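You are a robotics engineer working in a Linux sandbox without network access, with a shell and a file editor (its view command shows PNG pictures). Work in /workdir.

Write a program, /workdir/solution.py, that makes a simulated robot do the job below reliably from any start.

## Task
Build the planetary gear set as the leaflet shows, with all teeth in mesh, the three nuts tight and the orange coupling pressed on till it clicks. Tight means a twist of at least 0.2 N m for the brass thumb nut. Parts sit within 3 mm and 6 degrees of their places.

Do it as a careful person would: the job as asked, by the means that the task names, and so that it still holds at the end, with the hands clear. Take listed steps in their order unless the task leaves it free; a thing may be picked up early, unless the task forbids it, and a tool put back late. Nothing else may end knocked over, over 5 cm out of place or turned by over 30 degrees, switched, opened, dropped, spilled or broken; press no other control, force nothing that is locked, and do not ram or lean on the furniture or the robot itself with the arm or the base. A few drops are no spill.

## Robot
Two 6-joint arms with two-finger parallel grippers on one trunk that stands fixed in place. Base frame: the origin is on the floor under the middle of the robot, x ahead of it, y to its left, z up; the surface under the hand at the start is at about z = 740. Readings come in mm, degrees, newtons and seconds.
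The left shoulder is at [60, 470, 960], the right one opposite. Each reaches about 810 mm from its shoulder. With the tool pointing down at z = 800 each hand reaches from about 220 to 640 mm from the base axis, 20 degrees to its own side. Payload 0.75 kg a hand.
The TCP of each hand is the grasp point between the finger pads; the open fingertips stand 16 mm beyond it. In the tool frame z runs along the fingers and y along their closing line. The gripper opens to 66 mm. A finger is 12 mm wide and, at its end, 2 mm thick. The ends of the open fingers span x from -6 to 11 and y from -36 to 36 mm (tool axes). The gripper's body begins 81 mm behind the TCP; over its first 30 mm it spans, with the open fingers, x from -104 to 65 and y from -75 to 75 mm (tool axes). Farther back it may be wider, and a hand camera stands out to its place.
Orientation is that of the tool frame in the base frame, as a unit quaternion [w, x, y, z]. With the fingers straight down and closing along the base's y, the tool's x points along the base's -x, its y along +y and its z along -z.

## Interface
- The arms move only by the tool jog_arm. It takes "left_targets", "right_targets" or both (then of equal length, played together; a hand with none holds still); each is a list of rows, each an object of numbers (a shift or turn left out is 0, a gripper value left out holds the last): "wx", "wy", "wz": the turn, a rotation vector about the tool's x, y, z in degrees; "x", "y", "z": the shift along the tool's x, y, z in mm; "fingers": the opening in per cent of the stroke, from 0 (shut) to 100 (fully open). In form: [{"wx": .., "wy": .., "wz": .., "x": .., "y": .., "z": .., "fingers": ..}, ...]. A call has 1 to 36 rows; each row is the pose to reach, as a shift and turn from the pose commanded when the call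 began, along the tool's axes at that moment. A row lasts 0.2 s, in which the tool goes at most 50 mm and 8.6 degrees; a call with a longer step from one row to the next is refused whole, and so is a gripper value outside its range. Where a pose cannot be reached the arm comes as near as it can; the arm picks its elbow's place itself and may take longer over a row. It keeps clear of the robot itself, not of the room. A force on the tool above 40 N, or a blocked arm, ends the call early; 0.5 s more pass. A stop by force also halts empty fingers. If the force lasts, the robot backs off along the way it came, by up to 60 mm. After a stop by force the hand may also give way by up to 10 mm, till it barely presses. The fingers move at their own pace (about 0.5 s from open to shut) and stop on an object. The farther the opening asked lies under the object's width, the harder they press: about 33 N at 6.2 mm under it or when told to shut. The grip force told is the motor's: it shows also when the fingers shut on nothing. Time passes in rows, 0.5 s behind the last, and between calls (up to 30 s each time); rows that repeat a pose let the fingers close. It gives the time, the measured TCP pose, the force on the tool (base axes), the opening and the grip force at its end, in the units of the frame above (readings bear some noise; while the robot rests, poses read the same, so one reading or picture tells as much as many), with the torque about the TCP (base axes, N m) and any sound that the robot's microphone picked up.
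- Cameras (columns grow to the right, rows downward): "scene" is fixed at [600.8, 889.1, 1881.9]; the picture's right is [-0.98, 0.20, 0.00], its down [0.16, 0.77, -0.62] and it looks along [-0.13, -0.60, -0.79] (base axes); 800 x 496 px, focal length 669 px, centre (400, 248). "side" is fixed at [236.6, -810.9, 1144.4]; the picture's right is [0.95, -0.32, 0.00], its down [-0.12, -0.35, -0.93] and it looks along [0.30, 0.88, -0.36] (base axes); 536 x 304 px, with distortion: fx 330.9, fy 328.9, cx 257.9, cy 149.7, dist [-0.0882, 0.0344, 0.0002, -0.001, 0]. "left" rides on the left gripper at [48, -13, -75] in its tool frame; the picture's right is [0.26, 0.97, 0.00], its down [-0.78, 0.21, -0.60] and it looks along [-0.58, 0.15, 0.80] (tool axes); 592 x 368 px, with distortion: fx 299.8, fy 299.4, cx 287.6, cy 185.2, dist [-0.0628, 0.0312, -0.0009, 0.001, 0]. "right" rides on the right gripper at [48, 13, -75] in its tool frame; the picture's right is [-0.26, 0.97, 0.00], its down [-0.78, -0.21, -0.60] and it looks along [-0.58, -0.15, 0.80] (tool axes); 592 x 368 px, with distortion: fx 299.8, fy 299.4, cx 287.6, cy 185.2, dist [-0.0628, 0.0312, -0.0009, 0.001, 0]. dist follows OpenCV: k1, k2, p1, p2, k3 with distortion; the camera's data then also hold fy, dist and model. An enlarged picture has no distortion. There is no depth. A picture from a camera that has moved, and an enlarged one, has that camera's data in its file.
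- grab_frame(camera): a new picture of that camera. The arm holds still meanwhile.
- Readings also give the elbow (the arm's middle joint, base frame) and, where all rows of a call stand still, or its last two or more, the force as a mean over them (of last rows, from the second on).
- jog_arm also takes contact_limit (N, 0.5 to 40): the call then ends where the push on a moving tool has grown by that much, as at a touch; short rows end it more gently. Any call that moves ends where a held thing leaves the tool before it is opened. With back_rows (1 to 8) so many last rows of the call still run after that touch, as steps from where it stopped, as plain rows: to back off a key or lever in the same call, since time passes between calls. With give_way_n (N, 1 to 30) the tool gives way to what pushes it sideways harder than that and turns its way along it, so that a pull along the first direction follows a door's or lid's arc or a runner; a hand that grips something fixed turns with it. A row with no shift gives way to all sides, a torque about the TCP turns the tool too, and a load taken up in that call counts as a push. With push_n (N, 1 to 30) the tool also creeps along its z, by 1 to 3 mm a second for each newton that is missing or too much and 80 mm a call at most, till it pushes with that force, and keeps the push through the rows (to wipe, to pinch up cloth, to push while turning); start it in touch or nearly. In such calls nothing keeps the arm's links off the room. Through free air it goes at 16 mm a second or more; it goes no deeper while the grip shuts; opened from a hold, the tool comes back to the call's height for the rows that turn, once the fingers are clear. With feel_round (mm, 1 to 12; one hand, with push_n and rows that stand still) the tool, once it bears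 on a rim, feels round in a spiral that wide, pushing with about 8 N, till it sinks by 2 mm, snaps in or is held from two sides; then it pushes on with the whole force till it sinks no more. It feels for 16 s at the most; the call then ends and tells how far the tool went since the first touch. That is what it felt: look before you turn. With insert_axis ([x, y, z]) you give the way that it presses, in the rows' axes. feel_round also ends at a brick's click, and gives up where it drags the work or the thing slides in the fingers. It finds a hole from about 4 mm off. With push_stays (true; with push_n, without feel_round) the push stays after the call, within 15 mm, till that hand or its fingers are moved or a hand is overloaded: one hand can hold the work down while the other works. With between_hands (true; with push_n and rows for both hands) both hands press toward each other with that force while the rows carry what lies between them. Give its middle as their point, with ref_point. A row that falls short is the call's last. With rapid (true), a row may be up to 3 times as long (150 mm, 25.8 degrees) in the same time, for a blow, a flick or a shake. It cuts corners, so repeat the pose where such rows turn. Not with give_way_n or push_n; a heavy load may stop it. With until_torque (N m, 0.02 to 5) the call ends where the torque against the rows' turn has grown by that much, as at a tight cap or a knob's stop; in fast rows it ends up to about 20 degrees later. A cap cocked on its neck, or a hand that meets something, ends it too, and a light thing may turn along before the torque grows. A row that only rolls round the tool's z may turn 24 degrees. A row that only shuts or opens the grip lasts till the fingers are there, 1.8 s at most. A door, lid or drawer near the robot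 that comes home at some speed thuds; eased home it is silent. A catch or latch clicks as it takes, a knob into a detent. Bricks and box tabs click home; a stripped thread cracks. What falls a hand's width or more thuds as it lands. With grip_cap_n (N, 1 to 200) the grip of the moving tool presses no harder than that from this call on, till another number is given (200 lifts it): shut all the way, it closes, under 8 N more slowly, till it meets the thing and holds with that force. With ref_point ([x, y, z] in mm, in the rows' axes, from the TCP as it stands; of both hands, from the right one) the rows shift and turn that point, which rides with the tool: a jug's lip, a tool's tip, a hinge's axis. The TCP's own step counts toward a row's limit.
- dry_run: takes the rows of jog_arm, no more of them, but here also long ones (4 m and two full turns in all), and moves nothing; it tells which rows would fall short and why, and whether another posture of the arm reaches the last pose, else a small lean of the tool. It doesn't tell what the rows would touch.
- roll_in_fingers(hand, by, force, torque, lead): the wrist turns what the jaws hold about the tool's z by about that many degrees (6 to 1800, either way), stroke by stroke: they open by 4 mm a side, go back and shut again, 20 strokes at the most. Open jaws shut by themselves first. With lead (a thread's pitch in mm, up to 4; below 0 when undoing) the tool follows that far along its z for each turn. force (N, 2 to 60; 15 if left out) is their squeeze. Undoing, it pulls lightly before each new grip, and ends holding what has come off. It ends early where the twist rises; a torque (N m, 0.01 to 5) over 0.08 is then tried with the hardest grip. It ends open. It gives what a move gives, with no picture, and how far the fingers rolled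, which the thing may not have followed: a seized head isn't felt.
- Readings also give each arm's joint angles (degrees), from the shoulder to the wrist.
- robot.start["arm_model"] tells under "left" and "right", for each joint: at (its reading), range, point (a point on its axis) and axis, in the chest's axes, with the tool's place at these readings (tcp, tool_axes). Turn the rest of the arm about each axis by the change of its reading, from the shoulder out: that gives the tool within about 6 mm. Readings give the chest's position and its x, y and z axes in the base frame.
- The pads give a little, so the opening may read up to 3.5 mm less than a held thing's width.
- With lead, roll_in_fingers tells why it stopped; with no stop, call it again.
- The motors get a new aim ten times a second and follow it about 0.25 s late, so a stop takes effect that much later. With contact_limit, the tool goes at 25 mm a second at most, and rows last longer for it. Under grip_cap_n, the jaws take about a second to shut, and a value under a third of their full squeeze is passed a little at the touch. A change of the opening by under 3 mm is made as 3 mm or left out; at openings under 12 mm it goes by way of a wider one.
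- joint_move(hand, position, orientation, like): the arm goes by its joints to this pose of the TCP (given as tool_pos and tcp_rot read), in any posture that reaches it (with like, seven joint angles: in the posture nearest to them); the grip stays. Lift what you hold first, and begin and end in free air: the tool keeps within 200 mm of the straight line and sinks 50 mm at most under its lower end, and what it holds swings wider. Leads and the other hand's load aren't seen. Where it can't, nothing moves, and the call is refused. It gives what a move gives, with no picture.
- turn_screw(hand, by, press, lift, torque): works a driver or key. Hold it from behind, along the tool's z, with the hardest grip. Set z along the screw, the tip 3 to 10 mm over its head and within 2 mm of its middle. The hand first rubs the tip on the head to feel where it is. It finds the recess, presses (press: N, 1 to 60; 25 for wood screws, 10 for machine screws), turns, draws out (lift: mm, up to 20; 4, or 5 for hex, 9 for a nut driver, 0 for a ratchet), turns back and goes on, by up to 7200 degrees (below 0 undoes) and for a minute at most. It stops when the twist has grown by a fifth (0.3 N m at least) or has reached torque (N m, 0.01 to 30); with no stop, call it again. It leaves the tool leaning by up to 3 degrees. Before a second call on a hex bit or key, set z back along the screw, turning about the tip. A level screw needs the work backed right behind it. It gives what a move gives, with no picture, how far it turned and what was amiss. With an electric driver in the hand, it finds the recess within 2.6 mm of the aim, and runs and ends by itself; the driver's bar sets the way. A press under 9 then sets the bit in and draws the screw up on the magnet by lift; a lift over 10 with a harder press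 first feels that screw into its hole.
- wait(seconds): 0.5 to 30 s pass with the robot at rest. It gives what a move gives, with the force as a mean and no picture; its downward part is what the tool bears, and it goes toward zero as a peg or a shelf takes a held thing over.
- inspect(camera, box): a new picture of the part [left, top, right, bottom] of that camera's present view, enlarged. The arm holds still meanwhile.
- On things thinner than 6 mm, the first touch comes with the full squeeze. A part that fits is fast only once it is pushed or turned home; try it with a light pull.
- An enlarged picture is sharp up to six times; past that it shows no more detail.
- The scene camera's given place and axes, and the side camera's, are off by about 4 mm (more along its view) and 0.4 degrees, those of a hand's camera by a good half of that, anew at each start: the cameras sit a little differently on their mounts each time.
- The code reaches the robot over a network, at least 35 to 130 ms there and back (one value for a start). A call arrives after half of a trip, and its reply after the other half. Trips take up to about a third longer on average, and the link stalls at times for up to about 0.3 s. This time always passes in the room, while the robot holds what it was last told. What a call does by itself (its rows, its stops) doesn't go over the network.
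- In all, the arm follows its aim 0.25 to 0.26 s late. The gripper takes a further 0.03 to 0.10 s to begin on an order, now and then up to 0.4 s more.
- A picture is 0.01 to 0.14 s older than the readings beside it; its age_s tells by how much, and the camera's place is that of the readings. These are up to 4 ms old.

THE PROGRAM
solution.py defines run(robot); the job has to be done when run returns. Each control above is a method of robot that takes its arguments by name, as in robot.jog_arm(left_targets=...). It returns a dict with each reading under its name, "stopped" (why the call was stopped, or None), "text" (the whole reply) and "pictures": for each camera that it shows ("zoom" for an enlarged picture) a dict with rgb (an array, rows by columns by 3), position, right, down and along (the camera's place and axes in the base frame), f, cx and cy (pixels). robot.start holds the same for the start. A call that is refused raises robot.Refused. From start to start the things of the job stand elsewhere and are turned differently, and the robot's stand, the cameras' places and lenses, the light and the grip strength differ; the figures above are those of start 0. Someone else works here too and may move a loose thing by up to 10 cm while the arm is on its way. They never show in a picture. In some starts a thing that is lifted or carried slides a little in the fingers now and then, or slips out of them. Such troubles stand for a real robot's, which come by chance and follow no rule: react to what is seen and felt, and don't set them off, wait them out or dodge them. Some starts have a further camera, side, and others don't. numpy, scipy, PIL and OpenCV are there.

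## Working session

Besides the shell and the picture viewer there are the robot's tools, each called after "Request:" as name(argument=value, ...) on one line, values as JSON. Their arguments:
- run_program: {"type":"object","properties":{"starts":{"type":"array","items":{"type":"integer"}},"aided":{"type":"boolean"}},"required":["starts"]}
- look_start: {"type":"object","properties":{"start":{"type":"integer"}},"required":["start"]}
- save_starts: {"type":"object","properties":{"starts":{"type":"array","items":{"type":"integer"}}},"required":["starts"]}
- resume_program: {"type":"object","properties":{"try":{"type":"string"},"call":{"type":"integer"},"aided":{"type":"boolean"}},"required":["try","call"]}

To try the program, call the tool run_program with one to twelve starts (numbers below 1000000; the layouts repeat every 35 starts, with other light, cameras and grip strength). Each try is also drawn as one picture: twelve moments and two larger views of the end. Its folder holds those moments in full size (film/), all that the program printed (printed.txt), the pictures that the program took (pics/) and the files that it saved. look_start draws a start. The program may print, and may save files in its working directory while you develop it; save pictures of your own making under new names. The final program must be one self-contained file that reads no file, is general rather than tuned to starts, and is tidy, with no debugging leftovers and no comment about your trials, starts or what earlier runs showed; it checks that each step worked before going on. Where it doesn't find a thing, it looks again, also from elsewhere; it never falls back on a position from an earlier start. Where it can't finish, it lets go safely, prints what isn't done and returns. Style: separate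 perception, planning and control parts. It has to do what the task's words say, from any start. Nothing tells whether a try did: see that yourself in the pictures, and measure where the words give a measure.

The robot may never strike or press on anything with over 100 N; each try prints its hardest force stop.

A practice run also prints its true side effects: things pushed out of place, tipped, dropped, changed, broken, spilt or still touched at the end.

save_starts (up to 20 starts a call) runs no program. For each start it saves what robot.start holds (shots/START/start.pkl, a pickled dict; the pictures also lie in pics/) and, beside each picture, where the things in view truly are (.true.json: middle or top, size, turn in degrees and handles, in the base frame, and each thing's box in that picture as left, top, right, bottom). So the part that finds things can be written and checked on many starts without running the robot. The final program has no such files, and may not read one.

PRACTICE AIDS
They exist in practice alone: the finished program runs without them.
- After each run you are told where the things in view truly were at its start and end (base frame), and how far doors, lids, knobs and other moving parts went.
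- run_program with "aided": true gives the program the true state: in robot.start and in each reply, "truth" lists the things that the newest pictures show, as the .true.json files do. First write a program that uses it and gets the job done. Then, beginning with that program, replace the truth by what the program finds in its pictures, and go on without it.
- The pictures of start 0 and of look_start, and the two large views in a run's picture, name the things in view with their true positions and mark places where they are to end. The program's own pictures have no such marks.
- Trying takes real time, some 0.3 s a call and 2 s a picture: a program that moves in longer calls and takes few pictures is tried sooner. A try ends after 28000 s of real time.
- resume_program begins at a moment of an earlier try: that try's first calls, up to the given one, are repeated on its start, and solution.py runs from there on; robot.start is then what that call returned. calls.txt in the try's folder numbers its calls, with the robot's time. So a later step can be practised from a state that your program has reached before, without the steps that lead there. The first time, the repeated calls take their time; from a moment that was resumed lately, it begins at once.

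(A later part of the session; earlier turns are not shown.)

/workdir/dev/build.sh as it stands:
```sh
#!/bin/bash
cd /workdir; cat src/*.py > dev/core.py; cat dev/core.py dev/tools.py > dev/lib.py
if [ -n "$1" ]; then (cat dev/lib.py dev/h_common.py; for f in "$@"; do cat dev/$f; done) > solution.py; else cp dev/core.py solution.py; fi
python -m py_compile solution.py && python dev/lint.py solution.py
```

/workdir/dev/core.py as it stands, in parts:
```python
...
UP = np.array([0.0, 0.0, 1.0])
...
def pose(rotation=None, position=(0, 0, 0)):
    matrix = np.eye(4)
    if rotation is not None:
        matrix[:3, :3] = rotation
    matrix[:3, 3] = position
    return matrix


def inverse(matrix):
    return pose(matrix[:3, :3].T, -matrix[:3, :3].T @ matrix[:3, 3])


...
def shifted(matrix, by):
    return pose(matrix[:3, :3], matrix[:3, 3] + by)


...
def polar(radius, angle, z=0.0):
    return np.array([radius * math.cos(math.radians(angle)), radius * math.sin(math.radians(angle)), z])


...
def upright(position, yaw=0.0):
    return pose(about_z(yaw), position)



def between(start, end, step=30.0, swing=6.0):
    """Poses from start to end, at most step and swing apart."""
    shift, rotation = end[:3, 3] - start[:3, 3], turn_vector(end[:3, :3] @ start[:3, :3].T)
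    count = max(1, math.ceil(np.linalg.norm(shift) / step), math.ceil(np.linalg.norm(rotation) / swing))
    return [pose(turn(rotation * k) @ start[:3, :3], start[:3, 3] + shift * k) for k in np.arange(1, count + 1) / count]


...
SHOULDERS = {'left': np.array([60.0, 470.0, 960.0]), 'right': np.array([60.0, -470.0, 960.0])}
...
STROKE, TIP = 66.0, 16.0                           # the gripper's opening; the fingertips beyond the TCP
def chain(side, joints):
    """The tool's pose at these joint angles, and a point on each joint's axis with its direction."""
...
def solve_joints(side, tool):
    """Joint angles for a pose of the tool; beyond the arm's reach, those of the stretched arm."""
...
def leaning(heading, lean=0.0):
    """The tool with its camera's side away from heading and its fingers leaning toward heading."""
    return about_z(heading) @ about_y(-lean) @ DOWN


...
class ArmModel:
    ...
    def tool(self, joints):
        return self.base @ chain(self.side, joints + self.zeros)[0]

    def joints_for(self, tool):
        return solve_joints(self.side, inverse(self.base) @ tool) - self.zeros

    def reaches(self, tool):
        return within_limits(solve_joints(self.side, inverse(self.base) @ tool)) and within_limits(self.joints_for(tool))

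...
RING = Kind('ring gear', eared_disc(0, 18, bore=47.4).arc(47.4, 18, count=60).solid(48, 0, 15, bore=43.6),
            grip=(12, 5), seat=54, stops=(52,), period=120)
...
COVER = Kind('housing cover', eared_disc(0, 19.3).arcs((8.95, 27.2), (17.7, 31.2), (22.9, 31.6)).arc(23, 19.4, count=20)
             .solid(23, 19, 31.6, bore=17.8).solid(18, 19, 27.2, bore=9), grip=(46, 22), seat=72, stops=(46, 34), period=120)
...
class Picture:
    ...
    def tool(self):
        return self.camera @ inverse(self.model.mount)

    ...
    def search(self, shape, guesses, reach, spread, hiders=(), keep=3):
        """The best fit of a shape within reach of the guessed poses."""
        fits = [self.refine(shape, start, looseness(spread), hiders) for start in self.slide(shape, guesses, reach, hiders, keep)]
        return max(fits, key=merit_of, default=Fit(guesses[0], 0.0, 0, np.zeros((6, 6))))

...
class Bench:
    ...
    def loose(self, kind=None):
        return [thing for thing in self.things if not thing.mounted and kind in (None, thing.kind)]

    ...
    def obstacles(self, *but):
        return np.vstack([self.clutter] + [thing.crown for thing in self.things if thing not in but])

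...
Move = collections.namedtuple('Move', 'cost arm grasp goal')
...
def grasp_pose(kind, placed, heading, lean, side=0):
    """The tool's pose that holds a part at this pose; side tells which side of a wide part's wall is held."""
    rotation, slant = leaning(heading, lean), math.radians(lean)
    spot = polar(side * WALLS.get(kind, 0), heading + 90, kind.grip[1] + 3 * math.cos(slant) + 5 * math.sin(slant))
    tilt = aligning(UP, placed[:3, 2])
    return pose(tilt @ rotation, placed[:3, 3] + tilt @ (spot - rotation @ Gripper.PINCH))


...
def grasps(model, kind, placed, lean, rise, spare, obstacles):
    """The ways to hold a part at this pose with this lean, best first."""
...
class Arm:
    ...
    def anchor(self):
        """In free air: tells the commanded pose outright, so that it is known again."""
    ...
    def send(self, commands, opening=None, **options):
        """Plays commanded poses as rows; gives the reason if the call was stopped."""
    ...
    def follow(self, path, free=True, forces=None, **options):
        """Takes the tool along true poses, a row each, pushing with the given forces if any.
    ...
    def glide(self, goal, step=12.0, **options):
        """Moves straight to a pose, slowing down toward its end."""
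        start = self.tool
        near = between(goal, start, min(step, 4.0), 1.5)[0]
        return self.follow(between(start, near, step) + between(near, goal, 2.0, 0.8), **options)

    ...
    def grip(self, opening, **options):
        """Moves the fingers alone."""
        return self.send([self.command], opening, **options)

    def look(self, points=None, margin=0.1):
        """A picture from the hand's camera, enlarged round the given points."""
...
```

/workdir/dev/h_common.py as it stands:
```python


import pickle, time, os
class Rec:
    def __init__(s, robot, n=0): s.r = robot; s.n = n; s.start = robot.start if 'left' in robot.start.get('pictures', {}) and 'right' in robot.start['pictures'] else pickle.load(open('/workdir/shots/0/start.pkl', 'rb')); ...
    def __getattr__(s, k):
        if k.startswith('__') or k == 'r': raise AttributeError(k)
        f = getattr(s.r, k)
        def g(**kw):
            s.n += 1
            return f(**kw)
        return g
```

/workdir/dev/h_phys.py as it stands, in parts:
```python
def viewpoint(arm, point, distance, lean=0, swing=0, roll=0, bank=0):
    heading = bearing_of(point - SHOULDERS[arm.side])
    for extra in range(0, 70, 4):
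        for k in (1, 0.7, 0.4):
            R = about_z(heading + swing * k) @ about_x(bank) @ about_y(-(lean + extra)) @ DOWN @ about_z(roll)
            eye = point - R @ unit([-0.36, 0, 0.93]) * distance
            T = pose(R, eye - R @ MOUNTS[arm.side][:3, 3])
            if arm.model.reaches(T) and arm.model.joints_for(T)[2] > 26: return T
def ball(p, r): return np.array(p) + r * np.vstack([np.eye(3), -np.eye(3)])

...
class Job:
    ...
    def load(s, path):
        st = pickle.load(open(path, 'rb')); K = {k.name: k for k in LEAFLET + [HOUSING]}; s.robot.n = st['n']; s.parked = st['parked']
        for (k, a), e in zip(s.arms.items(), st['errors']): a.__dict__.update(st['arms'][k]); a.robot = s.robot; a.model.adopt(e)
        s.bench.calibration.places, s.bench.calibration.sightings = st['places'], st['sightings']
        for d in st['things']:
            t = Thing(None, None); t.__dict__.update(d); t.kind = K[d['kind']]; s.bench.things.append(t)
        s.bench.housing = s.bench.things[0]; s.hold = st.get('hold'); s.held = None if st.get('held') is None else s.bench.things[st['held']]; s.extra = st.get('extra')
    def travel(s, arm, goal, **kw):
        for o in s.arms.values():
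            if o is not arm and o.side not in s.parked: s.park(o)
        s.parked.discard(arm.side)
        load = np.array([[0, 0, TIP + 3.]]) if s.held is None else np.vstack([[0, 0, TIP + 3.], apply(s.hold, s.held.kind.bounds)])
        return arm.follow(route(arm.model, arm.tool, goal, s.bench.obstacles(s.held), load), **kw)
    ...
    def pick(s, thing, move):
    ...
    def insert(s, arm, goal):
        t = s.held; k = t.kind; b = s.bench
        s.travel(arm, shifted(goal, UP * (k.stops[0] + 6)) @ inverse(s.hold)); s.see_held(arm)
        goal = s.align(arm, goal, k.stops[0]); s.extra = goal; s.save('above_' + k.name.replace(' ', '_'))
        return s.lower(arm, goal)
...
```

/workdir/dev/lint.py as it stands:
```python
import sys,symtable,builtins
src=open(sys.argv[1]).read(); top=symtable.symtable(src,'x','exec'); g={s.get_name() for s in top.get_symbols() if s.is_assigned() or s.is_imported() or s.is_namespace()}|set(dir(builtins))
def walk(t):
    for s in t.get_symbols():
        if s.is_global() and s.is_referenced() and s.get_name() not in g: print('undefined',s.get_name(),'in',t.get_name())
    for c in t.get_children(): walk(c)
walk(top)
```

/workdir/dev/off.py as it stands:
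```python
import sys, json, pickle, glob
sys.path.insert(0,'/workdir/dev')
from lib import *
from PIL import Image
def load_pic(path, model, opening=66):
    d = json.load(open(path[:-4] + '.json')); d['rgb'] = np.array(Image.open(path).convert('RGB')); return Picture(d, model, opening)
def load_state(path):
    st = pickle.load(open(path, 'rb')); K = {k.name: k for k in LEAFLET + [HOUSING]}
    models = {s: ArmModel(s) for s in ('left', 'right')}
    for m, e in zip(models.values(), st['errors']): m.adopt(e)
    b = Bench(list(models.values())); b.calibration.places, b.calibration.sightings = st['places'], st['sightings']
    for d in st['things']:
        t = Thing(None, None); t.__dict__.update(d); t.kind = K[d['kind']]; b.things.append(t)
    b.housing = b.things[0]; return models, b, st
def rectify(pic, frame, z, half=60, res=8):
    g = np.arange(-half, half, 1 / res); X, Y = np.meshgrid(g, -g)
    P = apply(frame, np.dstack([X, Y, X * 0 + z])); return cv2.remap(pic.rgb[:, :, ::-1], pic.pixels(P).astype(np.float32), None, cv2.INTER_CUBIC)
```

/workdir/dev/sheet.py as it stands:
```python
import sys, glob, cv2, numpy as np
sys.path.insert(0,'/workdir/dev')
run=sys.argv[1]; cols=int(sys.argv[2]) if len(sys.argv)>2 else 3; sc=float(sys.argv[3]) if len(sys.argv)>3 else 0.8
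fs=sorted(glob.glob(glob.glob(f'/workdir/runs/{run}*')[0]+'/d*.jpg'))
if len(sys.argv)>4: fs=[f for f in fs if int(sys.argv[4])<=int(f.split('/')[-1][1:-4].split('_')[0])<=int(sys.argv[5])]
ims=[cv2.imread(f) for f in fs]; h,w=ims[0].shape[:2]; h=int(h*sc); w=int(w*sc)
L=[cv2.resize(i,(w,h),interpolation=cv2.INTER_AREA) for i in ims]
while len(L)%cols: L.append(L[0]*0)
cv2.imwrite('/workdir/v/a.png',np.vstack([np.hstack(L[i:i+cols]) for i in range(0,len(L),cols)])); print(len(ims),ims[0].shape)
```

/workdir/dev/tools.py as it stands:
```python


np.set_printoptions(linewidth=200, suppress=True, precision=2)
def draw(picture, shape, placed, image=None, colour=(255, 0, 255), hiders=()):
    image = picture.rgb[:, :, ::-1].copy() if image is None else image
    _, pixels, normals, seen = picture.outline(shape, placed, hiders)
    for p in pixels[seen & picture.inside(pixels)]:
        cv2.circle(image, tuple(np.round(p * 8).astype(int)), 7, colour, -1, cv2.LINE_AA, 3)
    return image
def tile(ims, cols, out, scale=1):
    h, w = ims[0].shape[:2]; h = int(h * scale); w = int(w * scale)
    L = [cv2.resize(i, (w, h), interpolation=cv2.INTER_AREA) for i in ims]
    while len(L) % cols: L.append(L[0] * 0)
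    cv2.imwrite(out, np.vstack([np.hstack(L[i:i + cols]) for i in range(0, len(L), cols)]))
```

Request:
resume_program(try="022_start0", call=382)

```text
start 0: the program ran to its end; ended at 656 s after 119 calls; force stops 8, the hardest at 40 N; side effects: none; picture: runs/027_start0/film.png
truly, at the start (base frame, mm): gear housing middle [489.0, 44.0, 790.0], turned -92.0 degrees; large bearing middle [431.0, 230.0, 746.0], turned -111.0 degrees; planet carrier middle [472.0, 442.0, 762.0], turned 176.0 degrees; planet pin middle [543.0, 169.0, 756.0], turned -72.0 degrees; bronze bush middle [491.0, 276.0, 749.0], turned 170.0 degrees; planet gear middle [297.0, 392.0, 748.0], turned -13.0 degrees; planet pin middle [671.0, 353.0, 756.0], turned -100.0 degrees; bronze bush middle [373.0, 359.0, 749.0], turned -44.0 degrees; planet gear middle [324.0, -14.0, 748.0], turned -109.0 degrees; planet pin middle [438.0, 351.0, 756.0], turned 20.0 degrees; bronze bush middle [477.0, 369.0, 749.0], turned 54.0 degrees; planet gear middle [404.0, 308.0, 748.0], turned 176.0 degrees; ring gear middle [522.0, -142.0, 749.0], turned 6.0 degrees; sun gear shaft middle [278.0, 331.0, 775.0], turned 134.0 degrees; carrier top middle [599.0, -301.0, 745.0], turned 168.0 degrees; housing cover middle [318.0, -160.0, 756.0], turned -86.0 degrees
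truly, at the end (base frame, mm): gear housing middle [437.0, 108.0, 790.0], turned -92.0 degrees; large bearing middle [437.0, 104.0, 776.0], turned -108.0 degrees; planet carrier middle [436.0, 111.0, 793.0], turned 90.0 degrees; planet pin middle [463.0, 89.0, 802.0], turned -78.0 degrees; bronze bush middle [436.0, 133.0, 803.0], turned 135.0 degrees; planet gear middle [411.0, 88.0, 804.0], turned -4.0 degrees; planet pin middle [411.0, 88.0, 802.0], turned -148.0 degrees; bronze bush middle [411.0, 88.0, 803.0], turned -91.0 degrees; planet gear middle [436.0, 133.0, 804.0], turned -77.0 degrees; planet pin middle [436.0, 133.0, 802.0], turned -13.0 degrees; planet gear middle [463.0, 89.0, 804.0], turned 166.0 degrees; ring gear middle [428.0, 99.0, 803.0], turned 28.0 degrees; sun gear shaft middle [437.0, 104.0, 831.0], turned 114.0 degrees; carrier top middle [430.0, 100.0, 816.0], turned -149.0 degrees; housing cover middle [314.0, -148.0, 756.0], turned -88.0 degrees; small bearing middle [437.0, 104.0, 826.0], turned 168.0 degrees
28 -0.09 -0.26 -0.34]
 lifted None 45.8 [ 12.2 -26.8 -17.4]
  held 0.78 n154 [ 0.82  0.27 -0.    0.58 -1.75 -0.15]
  align 0.00 [ 268.68 -113.3   -69.64   -0.63    1.22    5.72]
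  align 0.00 [ 269.18 -113.4   -72.57   -0.51    0.9     5.5 ]
  align 0.00 [ 268.89 -113.24  -72.13   -0.44    0.66    5.25]
  align 0.00 [ 268.82 -113.7   -72.48   -0.39    0.48    5.  ]
  align 0.00 [ 269.03 -113.22  -72.45   -0.25    0.22    5.07]
saved above_housing_cover call 460 t 602.1
  catch 40 stopped in row 4 (left hand): the force on the tool passed its limit at 40 N (the readings are from after the stop); the commanded pose is now the measured one [ 267.03 -113.96  -72.49   -0.26    0.25    4.26] [ 3.2 -6.9 -0.3]
  catch 29 stopped in row 4 (left hand): the force on the tool passed its limit at 40 N (the readings are from after the stop); the commanded pose is now the measured one [ 266.89 -113.66  -72.52   -0.27    0.03    4.05] [ 2.1 -4.3 -0.2]
  held 0.79 n155 [-0.14 -0.02  0.08  0.03  0.15 -0.09]
  home [ 266.93 -114.1   -72.39   -0.17    0.11    4.02]
  sag [ 0.07  1.66  0.49  0.   -0.07  0.  ] [ 0.06 -0.19  0.42 -0.04 -0.05  0.13]
  seated 0.00 [ 266.93 -114.1   -72.39   -0.17    0.11    4.02] z -0.38911991041163674
saved housing_cover call 471 t 611.3
small bearing right cost 5.7 [  1.82 -19.52  30.     0.  ] plan 0.1s
 found 0.86 [-0.83  0.83 -0.4 ]
 grasp err [-0.25 -0.39 -0.79] [-0.25 -0.39 -0.79] width 33.3 F 33.8 moved [-0.01 -0.51 -0.78]
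  held 0.88 n161 [ 0.14  0.34  0.36  0.08 -0.11 -0.03]
 lifted None 33.3 [ 6.2  5.  -6.6]
  held 0.88 n162 [-0.12  0.04 -0.01 -0.01  0.05  0.01]
  align 0.62 [ 0.25  1.94 37.94 -0.12 -0.11  0.57]
  align 0.62 [ 0.76  1.76 37.42 -0.12 -0.18  0.58]
  align 0.69 [ 1.56  0.26 31.27  0.41  0.41  0.26]
  align 0.70 [-0.47  0.62 30.48  0.14  0.17  0.04]
saved above_small_bearing call 488 t 617.9
  catch 28 None [-1.53  0.46 22.89  0.25  0.55  0.  ] [-6.  -8.8  0.6]
  catch 17 None [-0.31  0.17 10.48  0.01  0.01  0.39] [3.3 5.9 2.4]
  catch 4.4 None [-0.27  0.05  1.75 -0.06 -0.25  0.12] [2.4 2.6 2.9]
  work 1.5 4 None [ -5.08   0.56 -13.93   0.58   1.55   0.08] [ 1.5  0.9 -1.2]
  held 0.84 n125 [ 0.37 -0.16  0.01 -1.14 -2.67  0.06]
  held 0.84 n125 [-0.01  0.01  0.01  0.    0.01  0.  ]
  home [ -3.8    0.29 -13.76  -0.65  -1.1    0.2 ]
  sag [ 0.14  0.66  0.4  -0.23 -0.3   0.17] [ 0.14  0.49 -0.08 -0.69 -0.04  0.62]
  seated 0.32 [ -4.21   2.27 -14.34   2.06  -2.59   0.26] z 84.86421957770335
saved small_bearing call 501 t 617.9
```

```bash
cd /workdir; cut -c1-220 runs/027_start0/printed.txt | head -48; python dev/sheet.py 027 4 0.62 395 450
```

```text
  catch 16 None [ 1.66 -0.45 14.95 -0.2  -0.61 -0.24] [ 3.8 -2.6  9.1]
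  again None [ 0.96  0.13 11.58 -0.27 -0.55  0.13] [ 0.6 -2.3  3.2]
  again None [ 0.98 -0.26 14.55 -0.18 -0.18  0.16] [ 2.6 -1.7  8.9]
  again None [ 0.48 -0.21 11.45 -0.06 -0.14  0.  ] [ 1.2 -0.4  2.4]
  down None [ 0.29 -0.16  0.56 -0.08 -0.12 -0.08] [ 0.1 -1.   3.4]
  held 0.84 n103 [-1.02  0.4   0.21  0.59  1.42 -0.  ]
  home [ 0.1  -0.1   0.36  0.5   1.2  -0.03]
  sag [ 0.04 -0.01  0.34 -0.05 -0.14  0.09] 0
  seated 0.78 [ 0.33 -0.27 -0.66  0.04  0.06  0.  ] z 54.94179744632072
saved sun call 395 t 520.7
carrier top right cost 6.9 [ 1.59  2.35 30.    0.  ] plan 0.1s
 found 0.84 [-0.75 -0.2  -0.75]
 grasp err [1.44 0.25 1.78] [1.64 0.14 1.08] width 28.8 F 32.3 moved [-0.1  0.  -0.2]
  held 0.83 n111 [ 0.15 -0.17  0.16 -0.14  0.13 -0.08]
 lifted None 28.8 [ 1.1  0.7 -7.8]
  held 0.75 n111 [-0.13 -0.03 -0.06 -0.18 -0.01  0.14]
  align 0.70 [ 0.37 -3.65 76.06 -0.7   0.51 -0.28]
  align 0.71 [-0.71 -1.87 68.92 -0.19  0.64 -0.23]
  align 0.69 [-0.18 -1.03 62.95 -0.27  0.11  0.66]
  align 0.71 [-1.42 -1.69 66.28 -0.3   0.12  0.52]
  align 0.71 [-0.33 -1.1  60.48 -0.27  0.05  0.  ]
saved above_carrier_top call 416 t 525.9
  catch 55 None [ 0.54  0.98 50.64  0.08 -0.2  -0.3 ] [-2.6 -5.6  0.5]
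  work 1.5 4 None [ 4.86  1.67 28.08  0.82 -2.09  0.  ] [ 6.5 10.9 -1.5]
  held 0.75 n90 [ 0.01  0.06 -0.02  0.2  -0.08 -0.21]
  align 0.51 [-0.52  0.49 14.46  0.44 -0.05  0.02]
  align 0.53 [-0.63  0.72 14.77  0.36 -0.05  0.05]
  align 0.56 [-1.32 -0.75 14.23 -0.22  0.16 -0.34]
  align 0.54 [-1.11 -1.12 14.1  -0.12  0.21  0.28]
  align 0.54 [-1.54 -0.13 14.25 -0.05  0.27 -0.1 ]
  catch 7.7 None [ 1.27  0.67  0.25 -0.01 -0.22 -0.13] [ -7.9 -15.8   1.6]
  held 0.76 n82 [ 0.06 -0.05  0.14 -0.16  0.08  0.2 ]
  home [ 0.17  0.21  0.39 -0.15 -0.16  1.31]
  sag [ 0.17  0.24  0.47  0.04 -0.09 -0.01] [ 0.16  0.16  0.19 -0.3   0.03  0.15]
  seated 0.78 [-0.06 -0.18 -0.61 -0.02  0.47  0.47] z 71.17402948641279
saved carrier_top call 439 t 525.9
housing cover left cost 4.6 [  0.   -68.37  30.     0.  ] plan 0.1s
 found 0.83 [-1.72 -0.12 -0.32]
 grasp err [-0.43 -1.02  2.08] [-0.45 -0.71 -0.22] width 45.8 F 32.9 moved [ 0.34  0.27 -0.37]
  held 0.75 n154 [ 0.84 -0.17  0.28 -0.09 -0.26 -0.34]
 lifted None 45.8 [ 12.2 -26.8 -17.4]
  held 0.78 n154 [ 0.82  0.27 -0.    0.58 -1.75 -0.15]
  align 0.00 [ 268.68 -113.3   -69.64   -0.63    1.22    5.72]
  align 0.00 [ 269.18 -113.4   -72.57   -0.51    0.9     5.5 ]
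  align 0.00 [ 268.89 -113.24  -72.13   -0.44    0.66    5.25]
  align 0.00 [ 268.82 -113.7   -72.48   -0.39    0.48    5.  ]
  align 0.00 [ 269.03 -113.22  -72.45   -0.25    0.22    5.07]
saved above_housing_cover call 460 t 602.1
21 (373, 592, 3)
```

View /workdir/v/a.png

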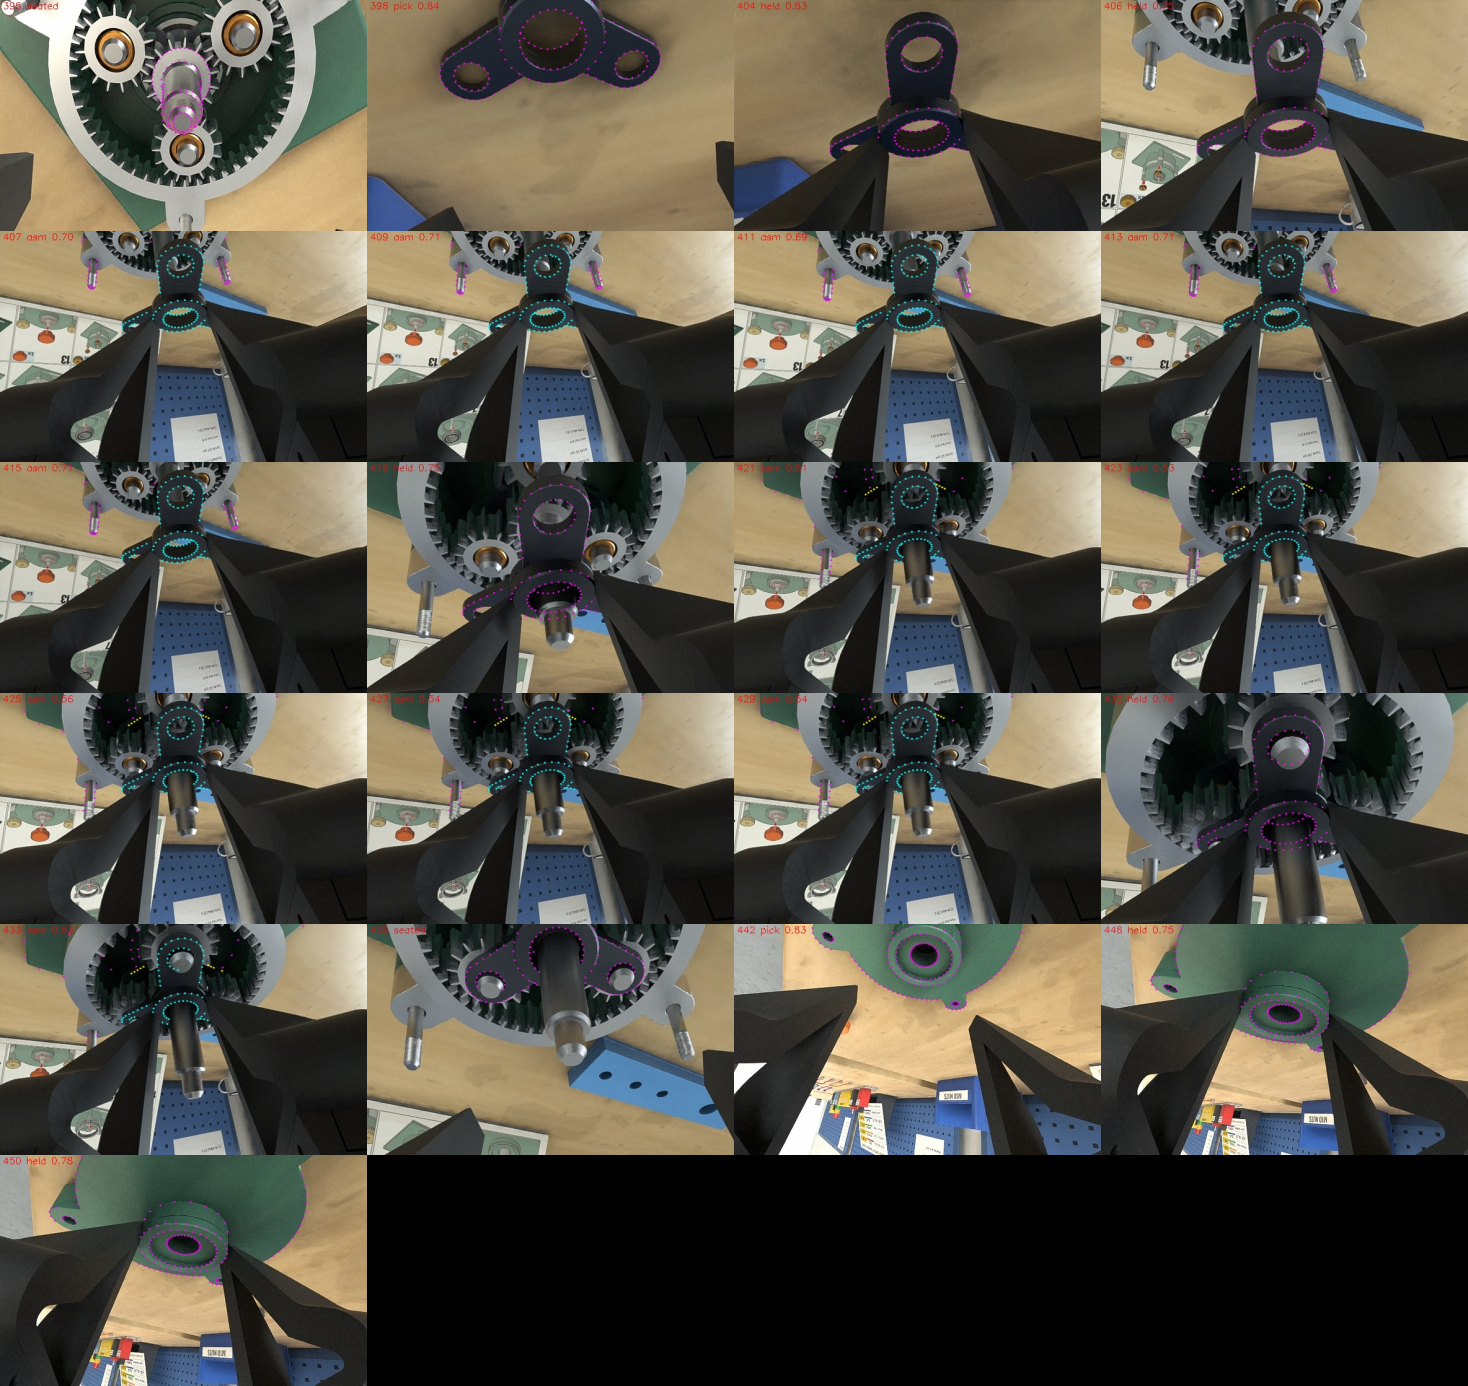

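```bash
cd /workdir && cat > dev/r3.py <<'EOF'
def run(robot):
    j = Job(Rec(robot)); j.load('/workdir/runs/015_start0/cal.pkl'); arm = j.arms['right']; b = j.bench
    for k in (COVER, RING):
        t = b.loose(k)[0]; home = t.pose.copy()
        g = grasps(arm.model, k, t.pose, 30, 40, 12, b.obstacles(t))[0]
        j.pick(t, Move(0, arm, g, None)); T0 = arm.tool; print(k.name, g, 'sag', arm.extra_sag - j.sag0); Tg = t.pose
        def go(T, tag):
            st = arm.follow(between(arm.tool, T, 15)); e = arm.joints - arm.model.joints_for(T)
            print(tag, (st or '')[:20], 'r %.0f z %.0f q3 %.0f' % (np.linalg.norm((arm.tool[:3, 3] - SHOULDERS['right'])[:2]), arm.tool[2, 3], arm.joints[2]), 'F', arm.force, '%.0f' % np.linalg.norm(arm.force), 'e', e[[1, 2, 4]], 'sag', (arm.extra_sag - j.sag0)[[1, 2, 3, 4]]); return st
        top = shifted(T0, UP * (930 - T0[2, 3])); go(top, 'up')
        at = lambda r, z=930: pose(leaning(55, 30), SHOULDERS['right'] + polar(r, 55, z - 960))
        for r in (450, 520, 580, 630, 670, 700):
            if not arm.model.reaches(at(r, 950)): break
            if go(at(r), 'out') or go(at(r, 950), ' up') or go(at(r - 20, 950), ' in') or go(at(r), ' dn'): break
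        go(at(450, 950), 'back'); go(top, 'top')
        arm.glide(shifted(home, UP * 12) @ inverse(j.hold)); arm.glide(shifted(home, UP * -3) @ inverse(j.hold), free=False); arm.extra_sag = j.sag0; arm.follow([arm.tool] * 2, free=False); arm.grip(STROKE); j.held = None; t.pose = home
        arm.glide(shifted(arm.tool, UP * 60)); arm.anchor()
EOF
dev/build.sh h_phys.py r3.py
```

```text
(no output)
```

Request:
resume_program(try="015_start0", call=29)

```text
start 0: the program ran to its end; ended at 173 s after 69 calls; force stops 3, the hardest at 40 N; side effects: none; picture: runs/028_start0/film.png
truly, at the start (base frame, mm): gear housing middle [489.0, 44.0, 790.0], turned -92.0 degrees; large bearing middle [431.0, 230.0, 746.0], turned -111.0 degrees; planet carrier middle [472.0, 442.0, 762.0], turned 176.0 degrees; planet pin middle [543.0, 169.0, 756.0], turned -72.0 degrees; bronze bush middle [491.0, 276.0, 749.0], turned 170.0 degrees; planet gear middle [297.0, 392.0, 748.0], turned -13.0 degrees; planet pin middle [671.0, 353.0, 756.0], turned -100.0 degrees; bronze bush middle [373.0, 359.0, 749.0], turned -44.0 degrees; planet gear middle [324.0, -14.0, 748.0], turned -109.0 degrees; planet pin middle [438.0, 351.0, 756.0], turned 20.0 degrees; bronze bush middle [477.0, 369.0, 749.0], turned 54.0 degrees; planet gear middle [404.0, 308.0, 748.0], turned 176.0 degrees; ring gear middle [522.0, -142.0, 749.0], turned 6.0 degrees; sun gear shaft middle [278.0, 331.0, 775.0], turned 134.0 degrees; carrier top middle [599.0, -301.0, 745.0], turned 168.0 degrees; housing cover middle [318.0, -160.0, 756.0], turned -86.0 degrees
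truly, at the end (base frame, mm): gear housing middle [489.0, 44.0, 790.0], turned -92.0 degrees; large bearing middle [431.0, 230.0, 746.0], turned -111.0 degrees; planet carrier middle [472.0, 442.0, 762.0], turned 176.0 degrees; planet pin middle [543.0, 169.0, 756.0], turned -72.0 degrees; bronze bush middle [491.0, 276.0, 749.0], turned 170.0 degrees; planet gear middle [297.0, 392.0, 748.0], turned -13.0 degrees; planet pin middle [671.0, 353.0, 756.0], turned -100.0 degrees; bronze bush middle [373.0, 359.0, 749.0], turned -44.0 degrees; planet gear middle [324.0, -14.0, 748.0], turned -109.0 degrees; planet pin middle [438.0, 351.0, 756.0], turned 20.0 degrees; bronze bush middle [477.0, 369.0, 749.0], turned 54.0 degrees; planet gear middle [404.0, 308.0, 748.0], turned 176.0 degrees; ring gear middle [582.0, -186.0, 749.0], turned 4.0 degrees; sun gear shaft middle [278.0, 331.0, 775.0], turned 134.0 degrees; carrier top middle [599.0, -301.0, 745.0], turned 168.0 degrees; housing cover middle [322.0, -154.0, 756.0], turned -77.0 degrees
F [ -8.5 -13.   -2.8] 16 e [ 39.8  -54.56  -5.73] sag [0.39 0.67 0.03 0.19]
 found 0.21 [ 37.72 -25.66  -0.18]
 refound 0.31 [ 577.38 -184.24  739.96]
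ring gear Grasp(cost=np.float64(0.8361294831886745), heading=np.float64(12.886194489523348), lean=30, side=1) sag [-0.05 -0.13  0.04 -0.12 -0.06 -0.  ]
up  r 512 z 929 q3 66 F [2.4 1.5 3.3] 4 e [ 0.26 -0.27  0.23] sag [-0.05 -0.04 -0.12  0.01]
out  r 449 z 929 q3 114 F [ 6.   7.3 -1.2] 10 e [0.06 0.06 0.14] sag [-0.04 -0.03  0.22  0.05]
 up  r 449 z 949 q3 113 F [ 0.3  1.6 -5.4] 6 e [-0.01  0.21 -0.09] sag [-0.04  0.04  0.29  0.02]
 in  r 430 z 949 q3 117 F [ 5.8  7.1 -0.5] 9 e [0.1  0.07 0.01] sag [-0.01  0.06 -0.16  0.03]
 dn  r 449 z 929 q3 114 F [-4.9 -5.7  0.6] 8 e [ 0.15 -0.09  0.41] sag [ 0.04  0.03 -0.09  0.2 ]
out  r 520 z 929 q3 97 F [-4.9 -7.2 -1. ] 9 e [ 0.16 -0.11  0.31] sag [ 0.09 -0.    0.23  0.3 ]
 up  r 520 z 949 q3 96 F [ 0.8  0.7 -6.3] 6 e [ 0.05  0.12 -0.13] sag [0.1  0.03 0.23 0.26]
 in  r 501 z 951 q3 101 F [ 6.5  8.4 -0.6] 11 e [-0.04  0.11 -0.53] sag [ 0.09  0.07  0.16 -0.02]
 dn  r 519 z 929 q3 98 F [-4.9 -6.7  1.5] 8 e [-0.06  0.09  0.32] sag [0.07 0.09 0.16 0.09]
out  r 579 z 930 q3 80 F [-6.4 -9.1 -0.6] 11 e [-0.08  0.07  0.15] sag [0.05 0.12 0.18 0.13]
 up  r 580 z 951 q3 78 F [ 1.   1.6 -5.3] 6 e [ 0.11 -0.36  0.39] sag [ 0.08 -0.02  0.18  0.3 ]
 in  r 561 z 950 q3 84 F [ 7.6 11.4 -1.4] 14 e [-0.03  0.1  -0.37] sag [0.07 0.01 0.1  0.15]
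 dn  r 579 z 929 q3 80 F [-5.7 -7.9  1.2] 10 e [ 0.05  0.15 -0.02] sag [0.09 0.05 0.09 0.15]
out  r 630 z 929 q3 62 F [ -7.9 -11.   -1.4] 14 e [ 0.1  -0.02  0.09] sag [0.12 0.04 0.04 0.17]
 up  r 631 z 950 q3 59 F [ 1.1  0.8 -3.8] 4 e [ 0.12 -0.29  0.15] sag [ 0.15 -0.04 -0.02  0.22]
 in  r 610 z 950 q3 68 F [ 4.7  6.6 -2.7] 9 e [-0.16  0.38 -0.35] sag [0.1  0.11 0.27 0.09]
 dn  r 629 z 931 q3 62 F [ -7.1 -11.4  -1.9] 14 e [-0.12  0.06  0.24] sag [0.07 0.13 0.35 0.16]
out  r 670 z 930 q3 41 F [ -9.6 -14.   -2.3] 17 e [-0.5   1.09 -0.86] sag [-0.18  0.85  0.29 -0.37]
 up  r 670 z 950 q3 36 F [-10.7 -16.5  -2.7] 20 e [ 0.1  -0.31  0.32] sag [-0.15  0.75  0.24 -0.27]
 in  r 652 z 952 q3 48 F [12.4 17.9  1.6] 22 e [ 0.37 -1.05  0.55] sag [-0.01  0.06  0.17  0.02]
 dn  r 669 z 928 q3 40 F [ -9.9 -14.5  -2.1] 18 e [0.08 0.07 0.08] sag [ 0.01  0.08 -0.11  0.05]
back  r 450 z 951 q3 112 F [4.7 7.5 0.4] 9 e [-0.03 -0.06  0.03] sag [ 0.01  0.06 -0.09  0.06]
top  r 511 z 929 q3 67 F [-10.2  -7.2  -2.1] 13 e [-0.16  0.5  -0.41] sag [-0.04  0.31  0.07 -0.12]
```

```bash
cd /workdir; cut -c1-200 runs/028_start0/printed.txt | head -30
```

```text
 found 0.79 [ 0.27  0.6  -0.52]
 grasp err [1.12 0.77 1.54] [-0.44 -0.3  -0.15] width 45.4 F 32.7 moved [ 0.09 -0.   -0.  ]
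  held 0.74 n172 [-0.4  -0.45 -0.21 -0.07  0.09 -0.09]
 lifted None 45.4 [  0.4  -0.3 -10.4]
housing cover Grasp(cost=np.float64(2.851050049227255), heading=np.float64(-9.954536059216302), lean=30, side=0) sag [-0.    0.3   0.03  0.24 -0.04 -0.02]
up  r 388 z 926 q3 113 F [ 1.2  0.4 -9.7] 10 e [ 0.3   0.31 -0.05] sag [ 0.39  0.13  0.33 -0.06]
out  r 448 z 930 q3 115 F [-4.6 -6.4 -2.4] 8 e [-0.23  0.22  0.37] sag [ 0.32  0.2  -0.57  0.09]
 up  r 448 z 946 q3 113 F [ 1.4  2.4 -9.5] 10 e [0.34 0.15 0.21] sag [ 0.44  0.24 -0.51  0.16]
 in  r 430 z 949 q3 117 F [ 6.5  8.4 -3.8] 11 e [ 0.15 -0.05  0.07] sag [ 0.48  0.23 -0.51  0.17]
 dn  r 449 z 931 q3 114 F [-4.2 -6.4 -2.3] 8 e [-0.29  0.1   0.32] sag [ 0.39  0.26 -0.02  0.28]
out  r 520 z 930 q3 98 F [-5.7 -9.3 -3.5] 11 e [-0.13  0.15 -0.15] sag [0.35 0.31 0.41 0.24]
 up  r 520 z 948 q3 96 F [ 0.8  1.9 -9.1] 9 e [ 0.22  0.09 -0.12] sag [0.42 0.33 0.28 0.2 ]
 in  r 501 z 949 q3 100 F [ 7.3 10.2 -5.1] 14 e [ 0.32 -0.4   0.25] sag [0.53 0.16 0.12 0.28]
 dn  r 519 z 931 q3 98 F [-5.9 -7.7 -2.4] 10 e [-0.26  0.28 -0.01] sag [0.45 0.25 0.17 0.27]
out  r 579 z 930 q3 80 F [ -6.9 -10.4  -3.6] 13 e [-0.16  0.3  -0.03] sag [0.4  0.34 0.13 0.26]
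 up  r 580 z 948 q3 78 F [ 1.1  1.4 -8.9] 9 e [ 0.23 -0.08  0.23] sag [0.47 0.31 0.2  0.33]
 in  r 560 z 949 q3 85 F [ 8.9 12.1 -3.8] 15 e [-0.02  0.36 -0.71] sag [ 0.47  0.45  0.14 -0.08]
 dn  r 580 z 932 q3 80 F [ -7.  -10.   -2.9] 13 e [-0.26  0.2  -0.19] sag [ 0.39  0.52  0.17 -0.08]
out  r 629 z 930 q3 62 F [ -9.1 -12.2  -4.2] 16 e [ 0.03 -0.3   0.7 ] sag [0.4  0.43 0.17 0.33]
 up  r 630 z 948 q3 59 F [ 3.1  3.5 -8.9] 10 e [ 0.37 -0.26  0.14] sag [0.54 0.35 0.12 0.37]
 in  r 610 z 950 q3 68 F [ 9.9 14.1 -3. ] 17 e [-0.02  0.2  -0.42] sag [0.54 0.41 0.06 0.19]
 dn  r 630 z 931 q3 62 F [ -7.6 -12.4  -4.8] 15 e [ 0.01 -0.15  0.13] sag [0.54 0.36 0.14 0.22]
out  r 669 z 931 q3 41 F [-10.2 -15.2  -5.2] 19 e [-0.44  0.73 -0.26] sag [0.34 0.8  0.05 0.15]
 up  r 670 z 950 q3 36 F [-10.7 -17.1  -5.9] 21 e [ 0.17 -0.35  0.15] sag [0.39 0.67 0.03 0.19]
 in stopped in row 2 (ri r 657 z 910 q3 44 F [-4.7 -7.7 -4.4] 10 e [ 6.61 -5.77  2.88] sag [0.39 0.67 0.03 0.19]
back stopped in row 3 (ri r 645 z 885 q3 51 F [-10.8 -14.5  -3.4] 18 e [ 44.66 -61.83  22.63] sag [0.39 0.67 0.03 0.19]
top stopped in row 3 (ri r 627 z 865 q3 59 F [ -8.5 -13.   -2.8] 16 e [ 39.8  -54.56  -5.73] sag [0.39 0.67 0.03 0.19]
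 found 0.21 [ 37.72 -25.66  -0.18]
 refound 0.31 [ 577.38 -184.24  739.96]
ring gear Grasp(cost=np.float64(0.8361294831886745), heading=np.float64(12.886194489523348), lean=30, side=1) sag [-0.05 -0.13  0.04 -0.12 -0.06 -0.  ]
```

```bash
cd /workdir && sed -n 440,452p runs/027_start0/calls.txt; ls runs/027_start0/film; python - <<'EOF'
import sys; sys.path.insert(0,'/workdir/dev')
from off import *
m,b,st=load_state('runs/027_start0/above_housing_cover.pkl')
for f in sorted(glob.glob('runs/027_start0/pics/*.png')):
    n=int(f.split('/')[-1][:3])
    if 492<n<520:
        d=json.load(open(f[:-4]+'.json')); pic=load_pic(f,m['left']); print(n,pic.tool[:3,3],pic.joints)
print(st['arms']['left']['reply']['text'])
EOF
```

```text
440 579.0 s jog_arm
441 585.7 s jog_arm
442 585.8 s inspect
443 587.1 s jog_arm
444 588.7 s jog_arm
445 589.8 s jog_arm
446 591.3 s jog_arm
447 593.1 s jog_arm
448 593.2 s inspect
449 594.2 s jog_arm
450 594.4 s inspect
451 594.5 s inspect
452 595.8 s jog_arm
00_500s.png
01_530s.png
02_530s.png
03_560s.png
04_560s.png
05_590s.png
06_590s.png
07_623s.png
08_623s.png
09_656s.png
10_656s.png
11_656s.png
495 [ 310.47 -163.18  824.07] [-67.09  60.09  41.02  -3.45  48.49   2.3 ]
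502 [ 307.08 -157.51  783.83] [-67.18  63.52  41.27  -3.58  47.21   2.06]
504 [ 306.18 -155.36  782.04] [-67.22  63.54  41.36  -3.42  47.81   2.03]
505 [ 306.18 -155.36  781.94] [-67.22  63.55  41.36  -3.42  47.8    2.03]
507 [ 305.99 -155.63  778.99] [-67.21  63.58  41.99  -3.58  46.8    2.34]
509 [ 306.13 -155.18  779.43] [-67.14  63.18  42.79  -3.82  46.15   2.78]
511 [ 305.65 -154.97  779.06] [-67.13  62.94  43.42  -4.01  45.59   3.14]
513 [ 306.02 -155.02  779.07] [-67.12  62.74  43.9   -3.93  45.01   3.06]
517 [ 305.27 -152.83  779.04] [-66.94  61.8   45.91  -4.8   43.69   4.69]
518 [ 305.27 -152.83  779.04] [-66.94  61.8   45.91  -4.8   43.69   4.69]
t: 602.1
left_tool_pos: [313.8, -154.6, 783.2]
left_tcp_rot: [0.19, 0.545, 0.802, -0.154]
left_wrist_force: [-6.8, 16.0, -1.2]
left_torque: [-0.21, -0.09, 0.05]
left_gripper_width: 45.8
left_grip_force: 33.0
left_joint angles: [67.0, 62.2, 0.0, 44.8, 4.1, 44.9, -3.5]
left_elbow: [173.9, 200.0, 1047.1]
right_tool_pos: [334.7, -422.9, 983.4]
right_tcp_rot: [0.03, -0.105, 0.994, -0.015]
right_wrist_force: [2.0, 0.0, 0.4]
right_torque: [-0.01, 0.15, 0.01]
right_gripper_width: 65.9
right_grip_force: 0.1
right_joint angles: [11.2, -15.2, 0.0, 121.1, -2.2, 70.9, -0.2]
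right_elbow: [38.9, -473.8, 1264.9]
left joints allow a turn about the tool's z of: [170.0, -180.0]
chest position: [0.0, -0.1, 959.9]
chest axes: [[1.0, 0.0, 0.0], [0.0, 1.0, 0.0], [0.0, 0.0, 1.0]]
stops so far: 8, the hardest at 40 N
stopped in row 5 (left hand): the force on the tool passed its limit at 40 N (the readings are from after the stop); the commanded pose is now the measured one
```

View /workdir/runs/027_start0/film/05_590s.png

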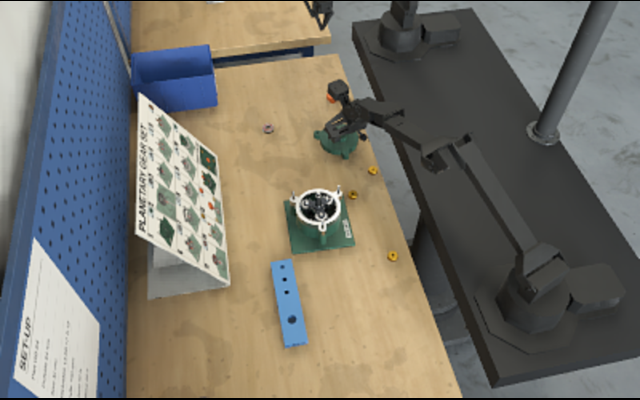

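```bash
cd /workdir && cat > dev/r3.py <<'EOF'
def run(robot):
    j = Job(Rec(robot)); j.load('/workdir/runs/015_start0/cal.pkl'); b = j.bench
    for k, side, lean in ((COVER, 'left', 30), (RING, 'right', 30)):
        arm = j.arms[side]; t = b.loose(k)[0]
        g = grasps(arm.model, k, t.pose, lean, 40, 12, b.obstacles(t))[0]
        for attempt in range(2):
            j.travel(arm, viewpoint(arm, t.position, 300), opening=STROKE); pic = arm.look(ball(t.position, 160), 0)
            f = pic.search(k.shape, [upright(t.position, y) for y in range(0, 120, 4)], 120, b.ON_TABLE, keep=8); print('found', f.score, f.pose[:3, 3]); t.pose = f.pose
        g = grasps(arm.model, k, t.pose, lean, 40, 12, b.obstacles(t))[0]; T = grasp_pose(k, t.pose, *g[1:])
        j.travel(arm, shifted(T, UP * 45), opening=min(66, k.grip[0] + 16)); arm.glide(T, 8); arm.grip(0); print(k.name, arm.width, arm.joints)
        q0 = arm.joints.copy(); c0 = solve_joints(side, arm.command)
        for d2, d3 in [(-i * 0.6, -i * 0.1) for i in range(1, 13)] + [(-7.2, -1.2 + i) for i in (0.5, 1, 2, 3, 4)] + [(-7.2 - i, 2.8 + i * 2) for i in (1, 2, 4)] + [(-4, 1), (0, 0)]:
            c = c0 + [0, d2, d3, 0, -d2 - d3, 0]; st = arm.send(between(arm.command, chain(side, c)[0], 8))
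            print(d2, d3, (st or '')[:20], 'z %.0f' % arm.tool[2, 3], 'e', (c - arm.joints)[[1, 2, 4]], arm.force)
            if st: break
        arm.glide(T, 8, free=False); arm.grip(STROKE); arm.glide(shifted(arm.tool, UP * 60)); arm.anchor()
EOF
dev/build.sh h_phys.py r3.py
```

```text
(no output)
```

Request:
resume_program(try="015_start0", call=29)

```text
start 0: the program ran to its end; ended at 141 s after 53 calls; force stops 1, the hardest at 40 N; side effects: none; picture: runs/029_start0/film.png
truly, at the start (base frame, mm): gear housing middle [489.0, 44.0, 790.0], turned -92.0 degrees; large bearing middle [431.0, 230.0, 746.0], turned -111.0 degrees; planet carrier middle [472.0, 442.0, 762.0], turned 176.0 degrees; planet pin middle [543.0, 169.0, 756.0], turned -72.0 degrees; bronze bush middle [491.0, 276.0, 749.0], turned 170.0 degrees; planet gear middle [297.0, 392.0, 748.0], turned -13.0 degrees; planet pin middle [671.0, 353.0, 756.0], turned -100.0 degrees; bronze bush middle [373.0, 359.0, 749.0], turned -44.0 degrees; planet gear middle [324.0, -14.0, 748.0], turned -109.0 degrees; planet pin middle [438.0, 351.0, 756.0], turned 20.0 degrees; bronze bush middle [477.0, 369.0, 749.0], turned 54.0 degrees; planet gear middle [404.0, 308.0, 748.0], turned 176.0 degrees; ring gear middle [522.0, -142.0, 749.0], turned 6.0 degrees; sun gear shaft middle [278.0, 331.0, 775.0], turned 134.0 degrees; carrier top middle [599.0, -301.0, 745.0], turned 168.0 degrees; housing cover middle [318.0, -160.0, 756.0], turned -86.0 degrees
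truly, at the end (base frame, mm): gear housing middle [489.0, 44.0, 790.0], turned -92.0 degrees; large bearing middle [431.0, 230.0, 746.0], turned -111.0 degrees; planet carrier middle [472.0, 442.0, 762.0], turned 176.0 degrees; planet pin middle [543.0, 169.0, 756.0], turned -72.0 degrees; bronze bush middle [491.0, 276.0, 749.0], turned 170.0 degrees; planet gear middle [297.0, 392.0, 748.0], turned -13.0 degrees; planet pin middle [671.0, 353.0, 756.0], turned -100.0 degrees; bronze bush middle [373.0, 359.0, 749.0], turned -44.0 degrees; planet gear middle [324.0, -14.0, 748.0], turned -109.0 degrees; planet pin middle [438.0, 351.0, 756.0], turned 20.0 degrees; bronze bush middle [477.0, 369.0, 749.0], turned 54.0 degrees; planet gear middle [404.0, 308.0, 748.0], turned 176.0 degrees; ring gear middle [582.0, -186.0, 749.0], turned 4.0 degrees; sun gear shaft middle [278.0, 331.0, 775.0], turned 134.0 degrees; carrier top middle [599.0, -301.0, 745.0], turned 168.0 degrees; housing cover middle [320.0, -162.0, 756.0], turned -85.0 degrees
found 0.8374260839889748 [ 312.85 -168.47  739.68]
found 0.8388553219536845 [ 312.85 -168.56  739.57]
housing cover 45.8 [-67.09  64.39  41.51  -4.05  43.15   3.01]
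-0.6 -0.1  z 778 e [-1.33 -0.16 -0.1 ] [ 0.8 -0.1 -0.3]
-1.2 -0.2  z 778 e [-1.79 -0.47  0.33] [ 5.  -9.6 -3.2]
-1.7999999999999998 -0.30000000000000004  z 778 e [-2.42 -0.28  0.07] [  6.1 -14.2  -8.1]
-2.4 -0.4  z 778 e [-2.67 -0.79  0.09] [ 3.6 -7.6 -8.2]
-3.0 -0.5  z 779 e [-3.29 -0.56 -0.22] [  8.5 -16.4 -10.5]
-3.5999999999999996 -0.6000000000000001  z 779 e [-3.79 -0.61 -0.24] [  6.2 -15.3 -11.9]
-4.2 -0.7000000000000001  z 779 e [-4.3  -0.78 -0.2 ] [  7.2 -18.4 -14.4]
-4.8 -0.8  z 779 e [-4.91 -0.73 -0.11] [ 10.9 -25.3 -16.1]
-5.3999999999999995 -0.9 stopped in row 1 (le z 778 e [-5.53 -0.72  0.07] [  4.9 -13.3   0.5]
found 0.9334219635661748 [ 525.81 -139.59  739.59]
found 0.931197306331655 [ 526.02 -139.4   739.58]
ring gear 0.0 [ 46.26  47.65  79.68 -34.99  28.2   57.67]
-0.6 -0.1  z 763 e [-1.1  -0.46  0.29] [-2.9 -2.2  1.2]
-1.2 -0.2  z 763 e [-1.68 -0.52  0.3 ] [ 1.4  3.  -3.6]
-1.7999999999999998 -0.30000000000000004  z 762 e [-2.21 -0.69  0.05] [-0.9 -0.6 -5.1]
-2.4 -0.4  z 768 e [-2.33 -0.62  0.19] [ 4.8  4.3 -6. ]
-3.0 -0.5  z 774 e [-2.31 -0.7   0.35] [ 2.9  3.6 -5.6]
-3.5999999999999996 -0.6000000000000001  z 778 e [-2.43 -0.68  0.17] [ 1.   1.2 -6.8]
-4.2 -0.7000000000000001  z 786 e [-2.22 -0.81  0.7 ] [ 3.9  4.6 -6.3]
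-4.8 -0.8  z 790 e [-2.34 -0.94  0.48] [ 0.9  1.2 -6.2]
-5.3999999999999995 -0.9  z 797 e [-2.27 -0.94  0.65] [ 2.7  3.3 -6.7]
-6.0 -1.0  z 802 e [-2.33 -0.89  0.29] [ 1.5  1.2 -6.2]
-6.6 -1.1  z 809 e [-2.32 -0.96  0.55] [ 1.1  0.7 -6.7]
-7.199999999999999 -1.2000000000000002  z 814 e [-2.51 -0.71  0.1 ] [ 1.4  1.2 -6.2]
-7.2 -0.7  z 816 e [-2.31 -0.29  0.02] [ 8.7 10.4 -4.3]
-7.2 -0.19999999999999996  z 814 e [-2.34 -0.02 -0.35] [ 8.3  9.6 -4.4]
-7.2 0.8  z 810 e [-2.32  0.11 -0.33] [ 8.1  9.3 -3.7]
-7.2 1.8  z 805 e [-2.27 -0.04 -0.34] [ 9.2  9.  -5.3]
-7.2 2.8  z 801 e [-2.27  0.04 -0.33] [ 8.3  8.3 -4.5]
-8.2 4.8  z 798 e [-2.4  -0.03 -0.21] [ 8.2 10.  -4.8]
-9.2 6.8  z 798 e [-2.43  0.07 -0.4 ] [ 8.1  8.2 -6.1]
-11.2 10.8  z 797 e [-2.43  0.11 -0.38] [ 7.4  8.8 -6.2]
-4 1  z 793 e [-0.25 -1.38  0.7 ] [-7.4 -7.8  1.5]
0 0  z 760 e [-0.52 -0.82 -0.3 ] [-6.5 -6.3  3.9]
```

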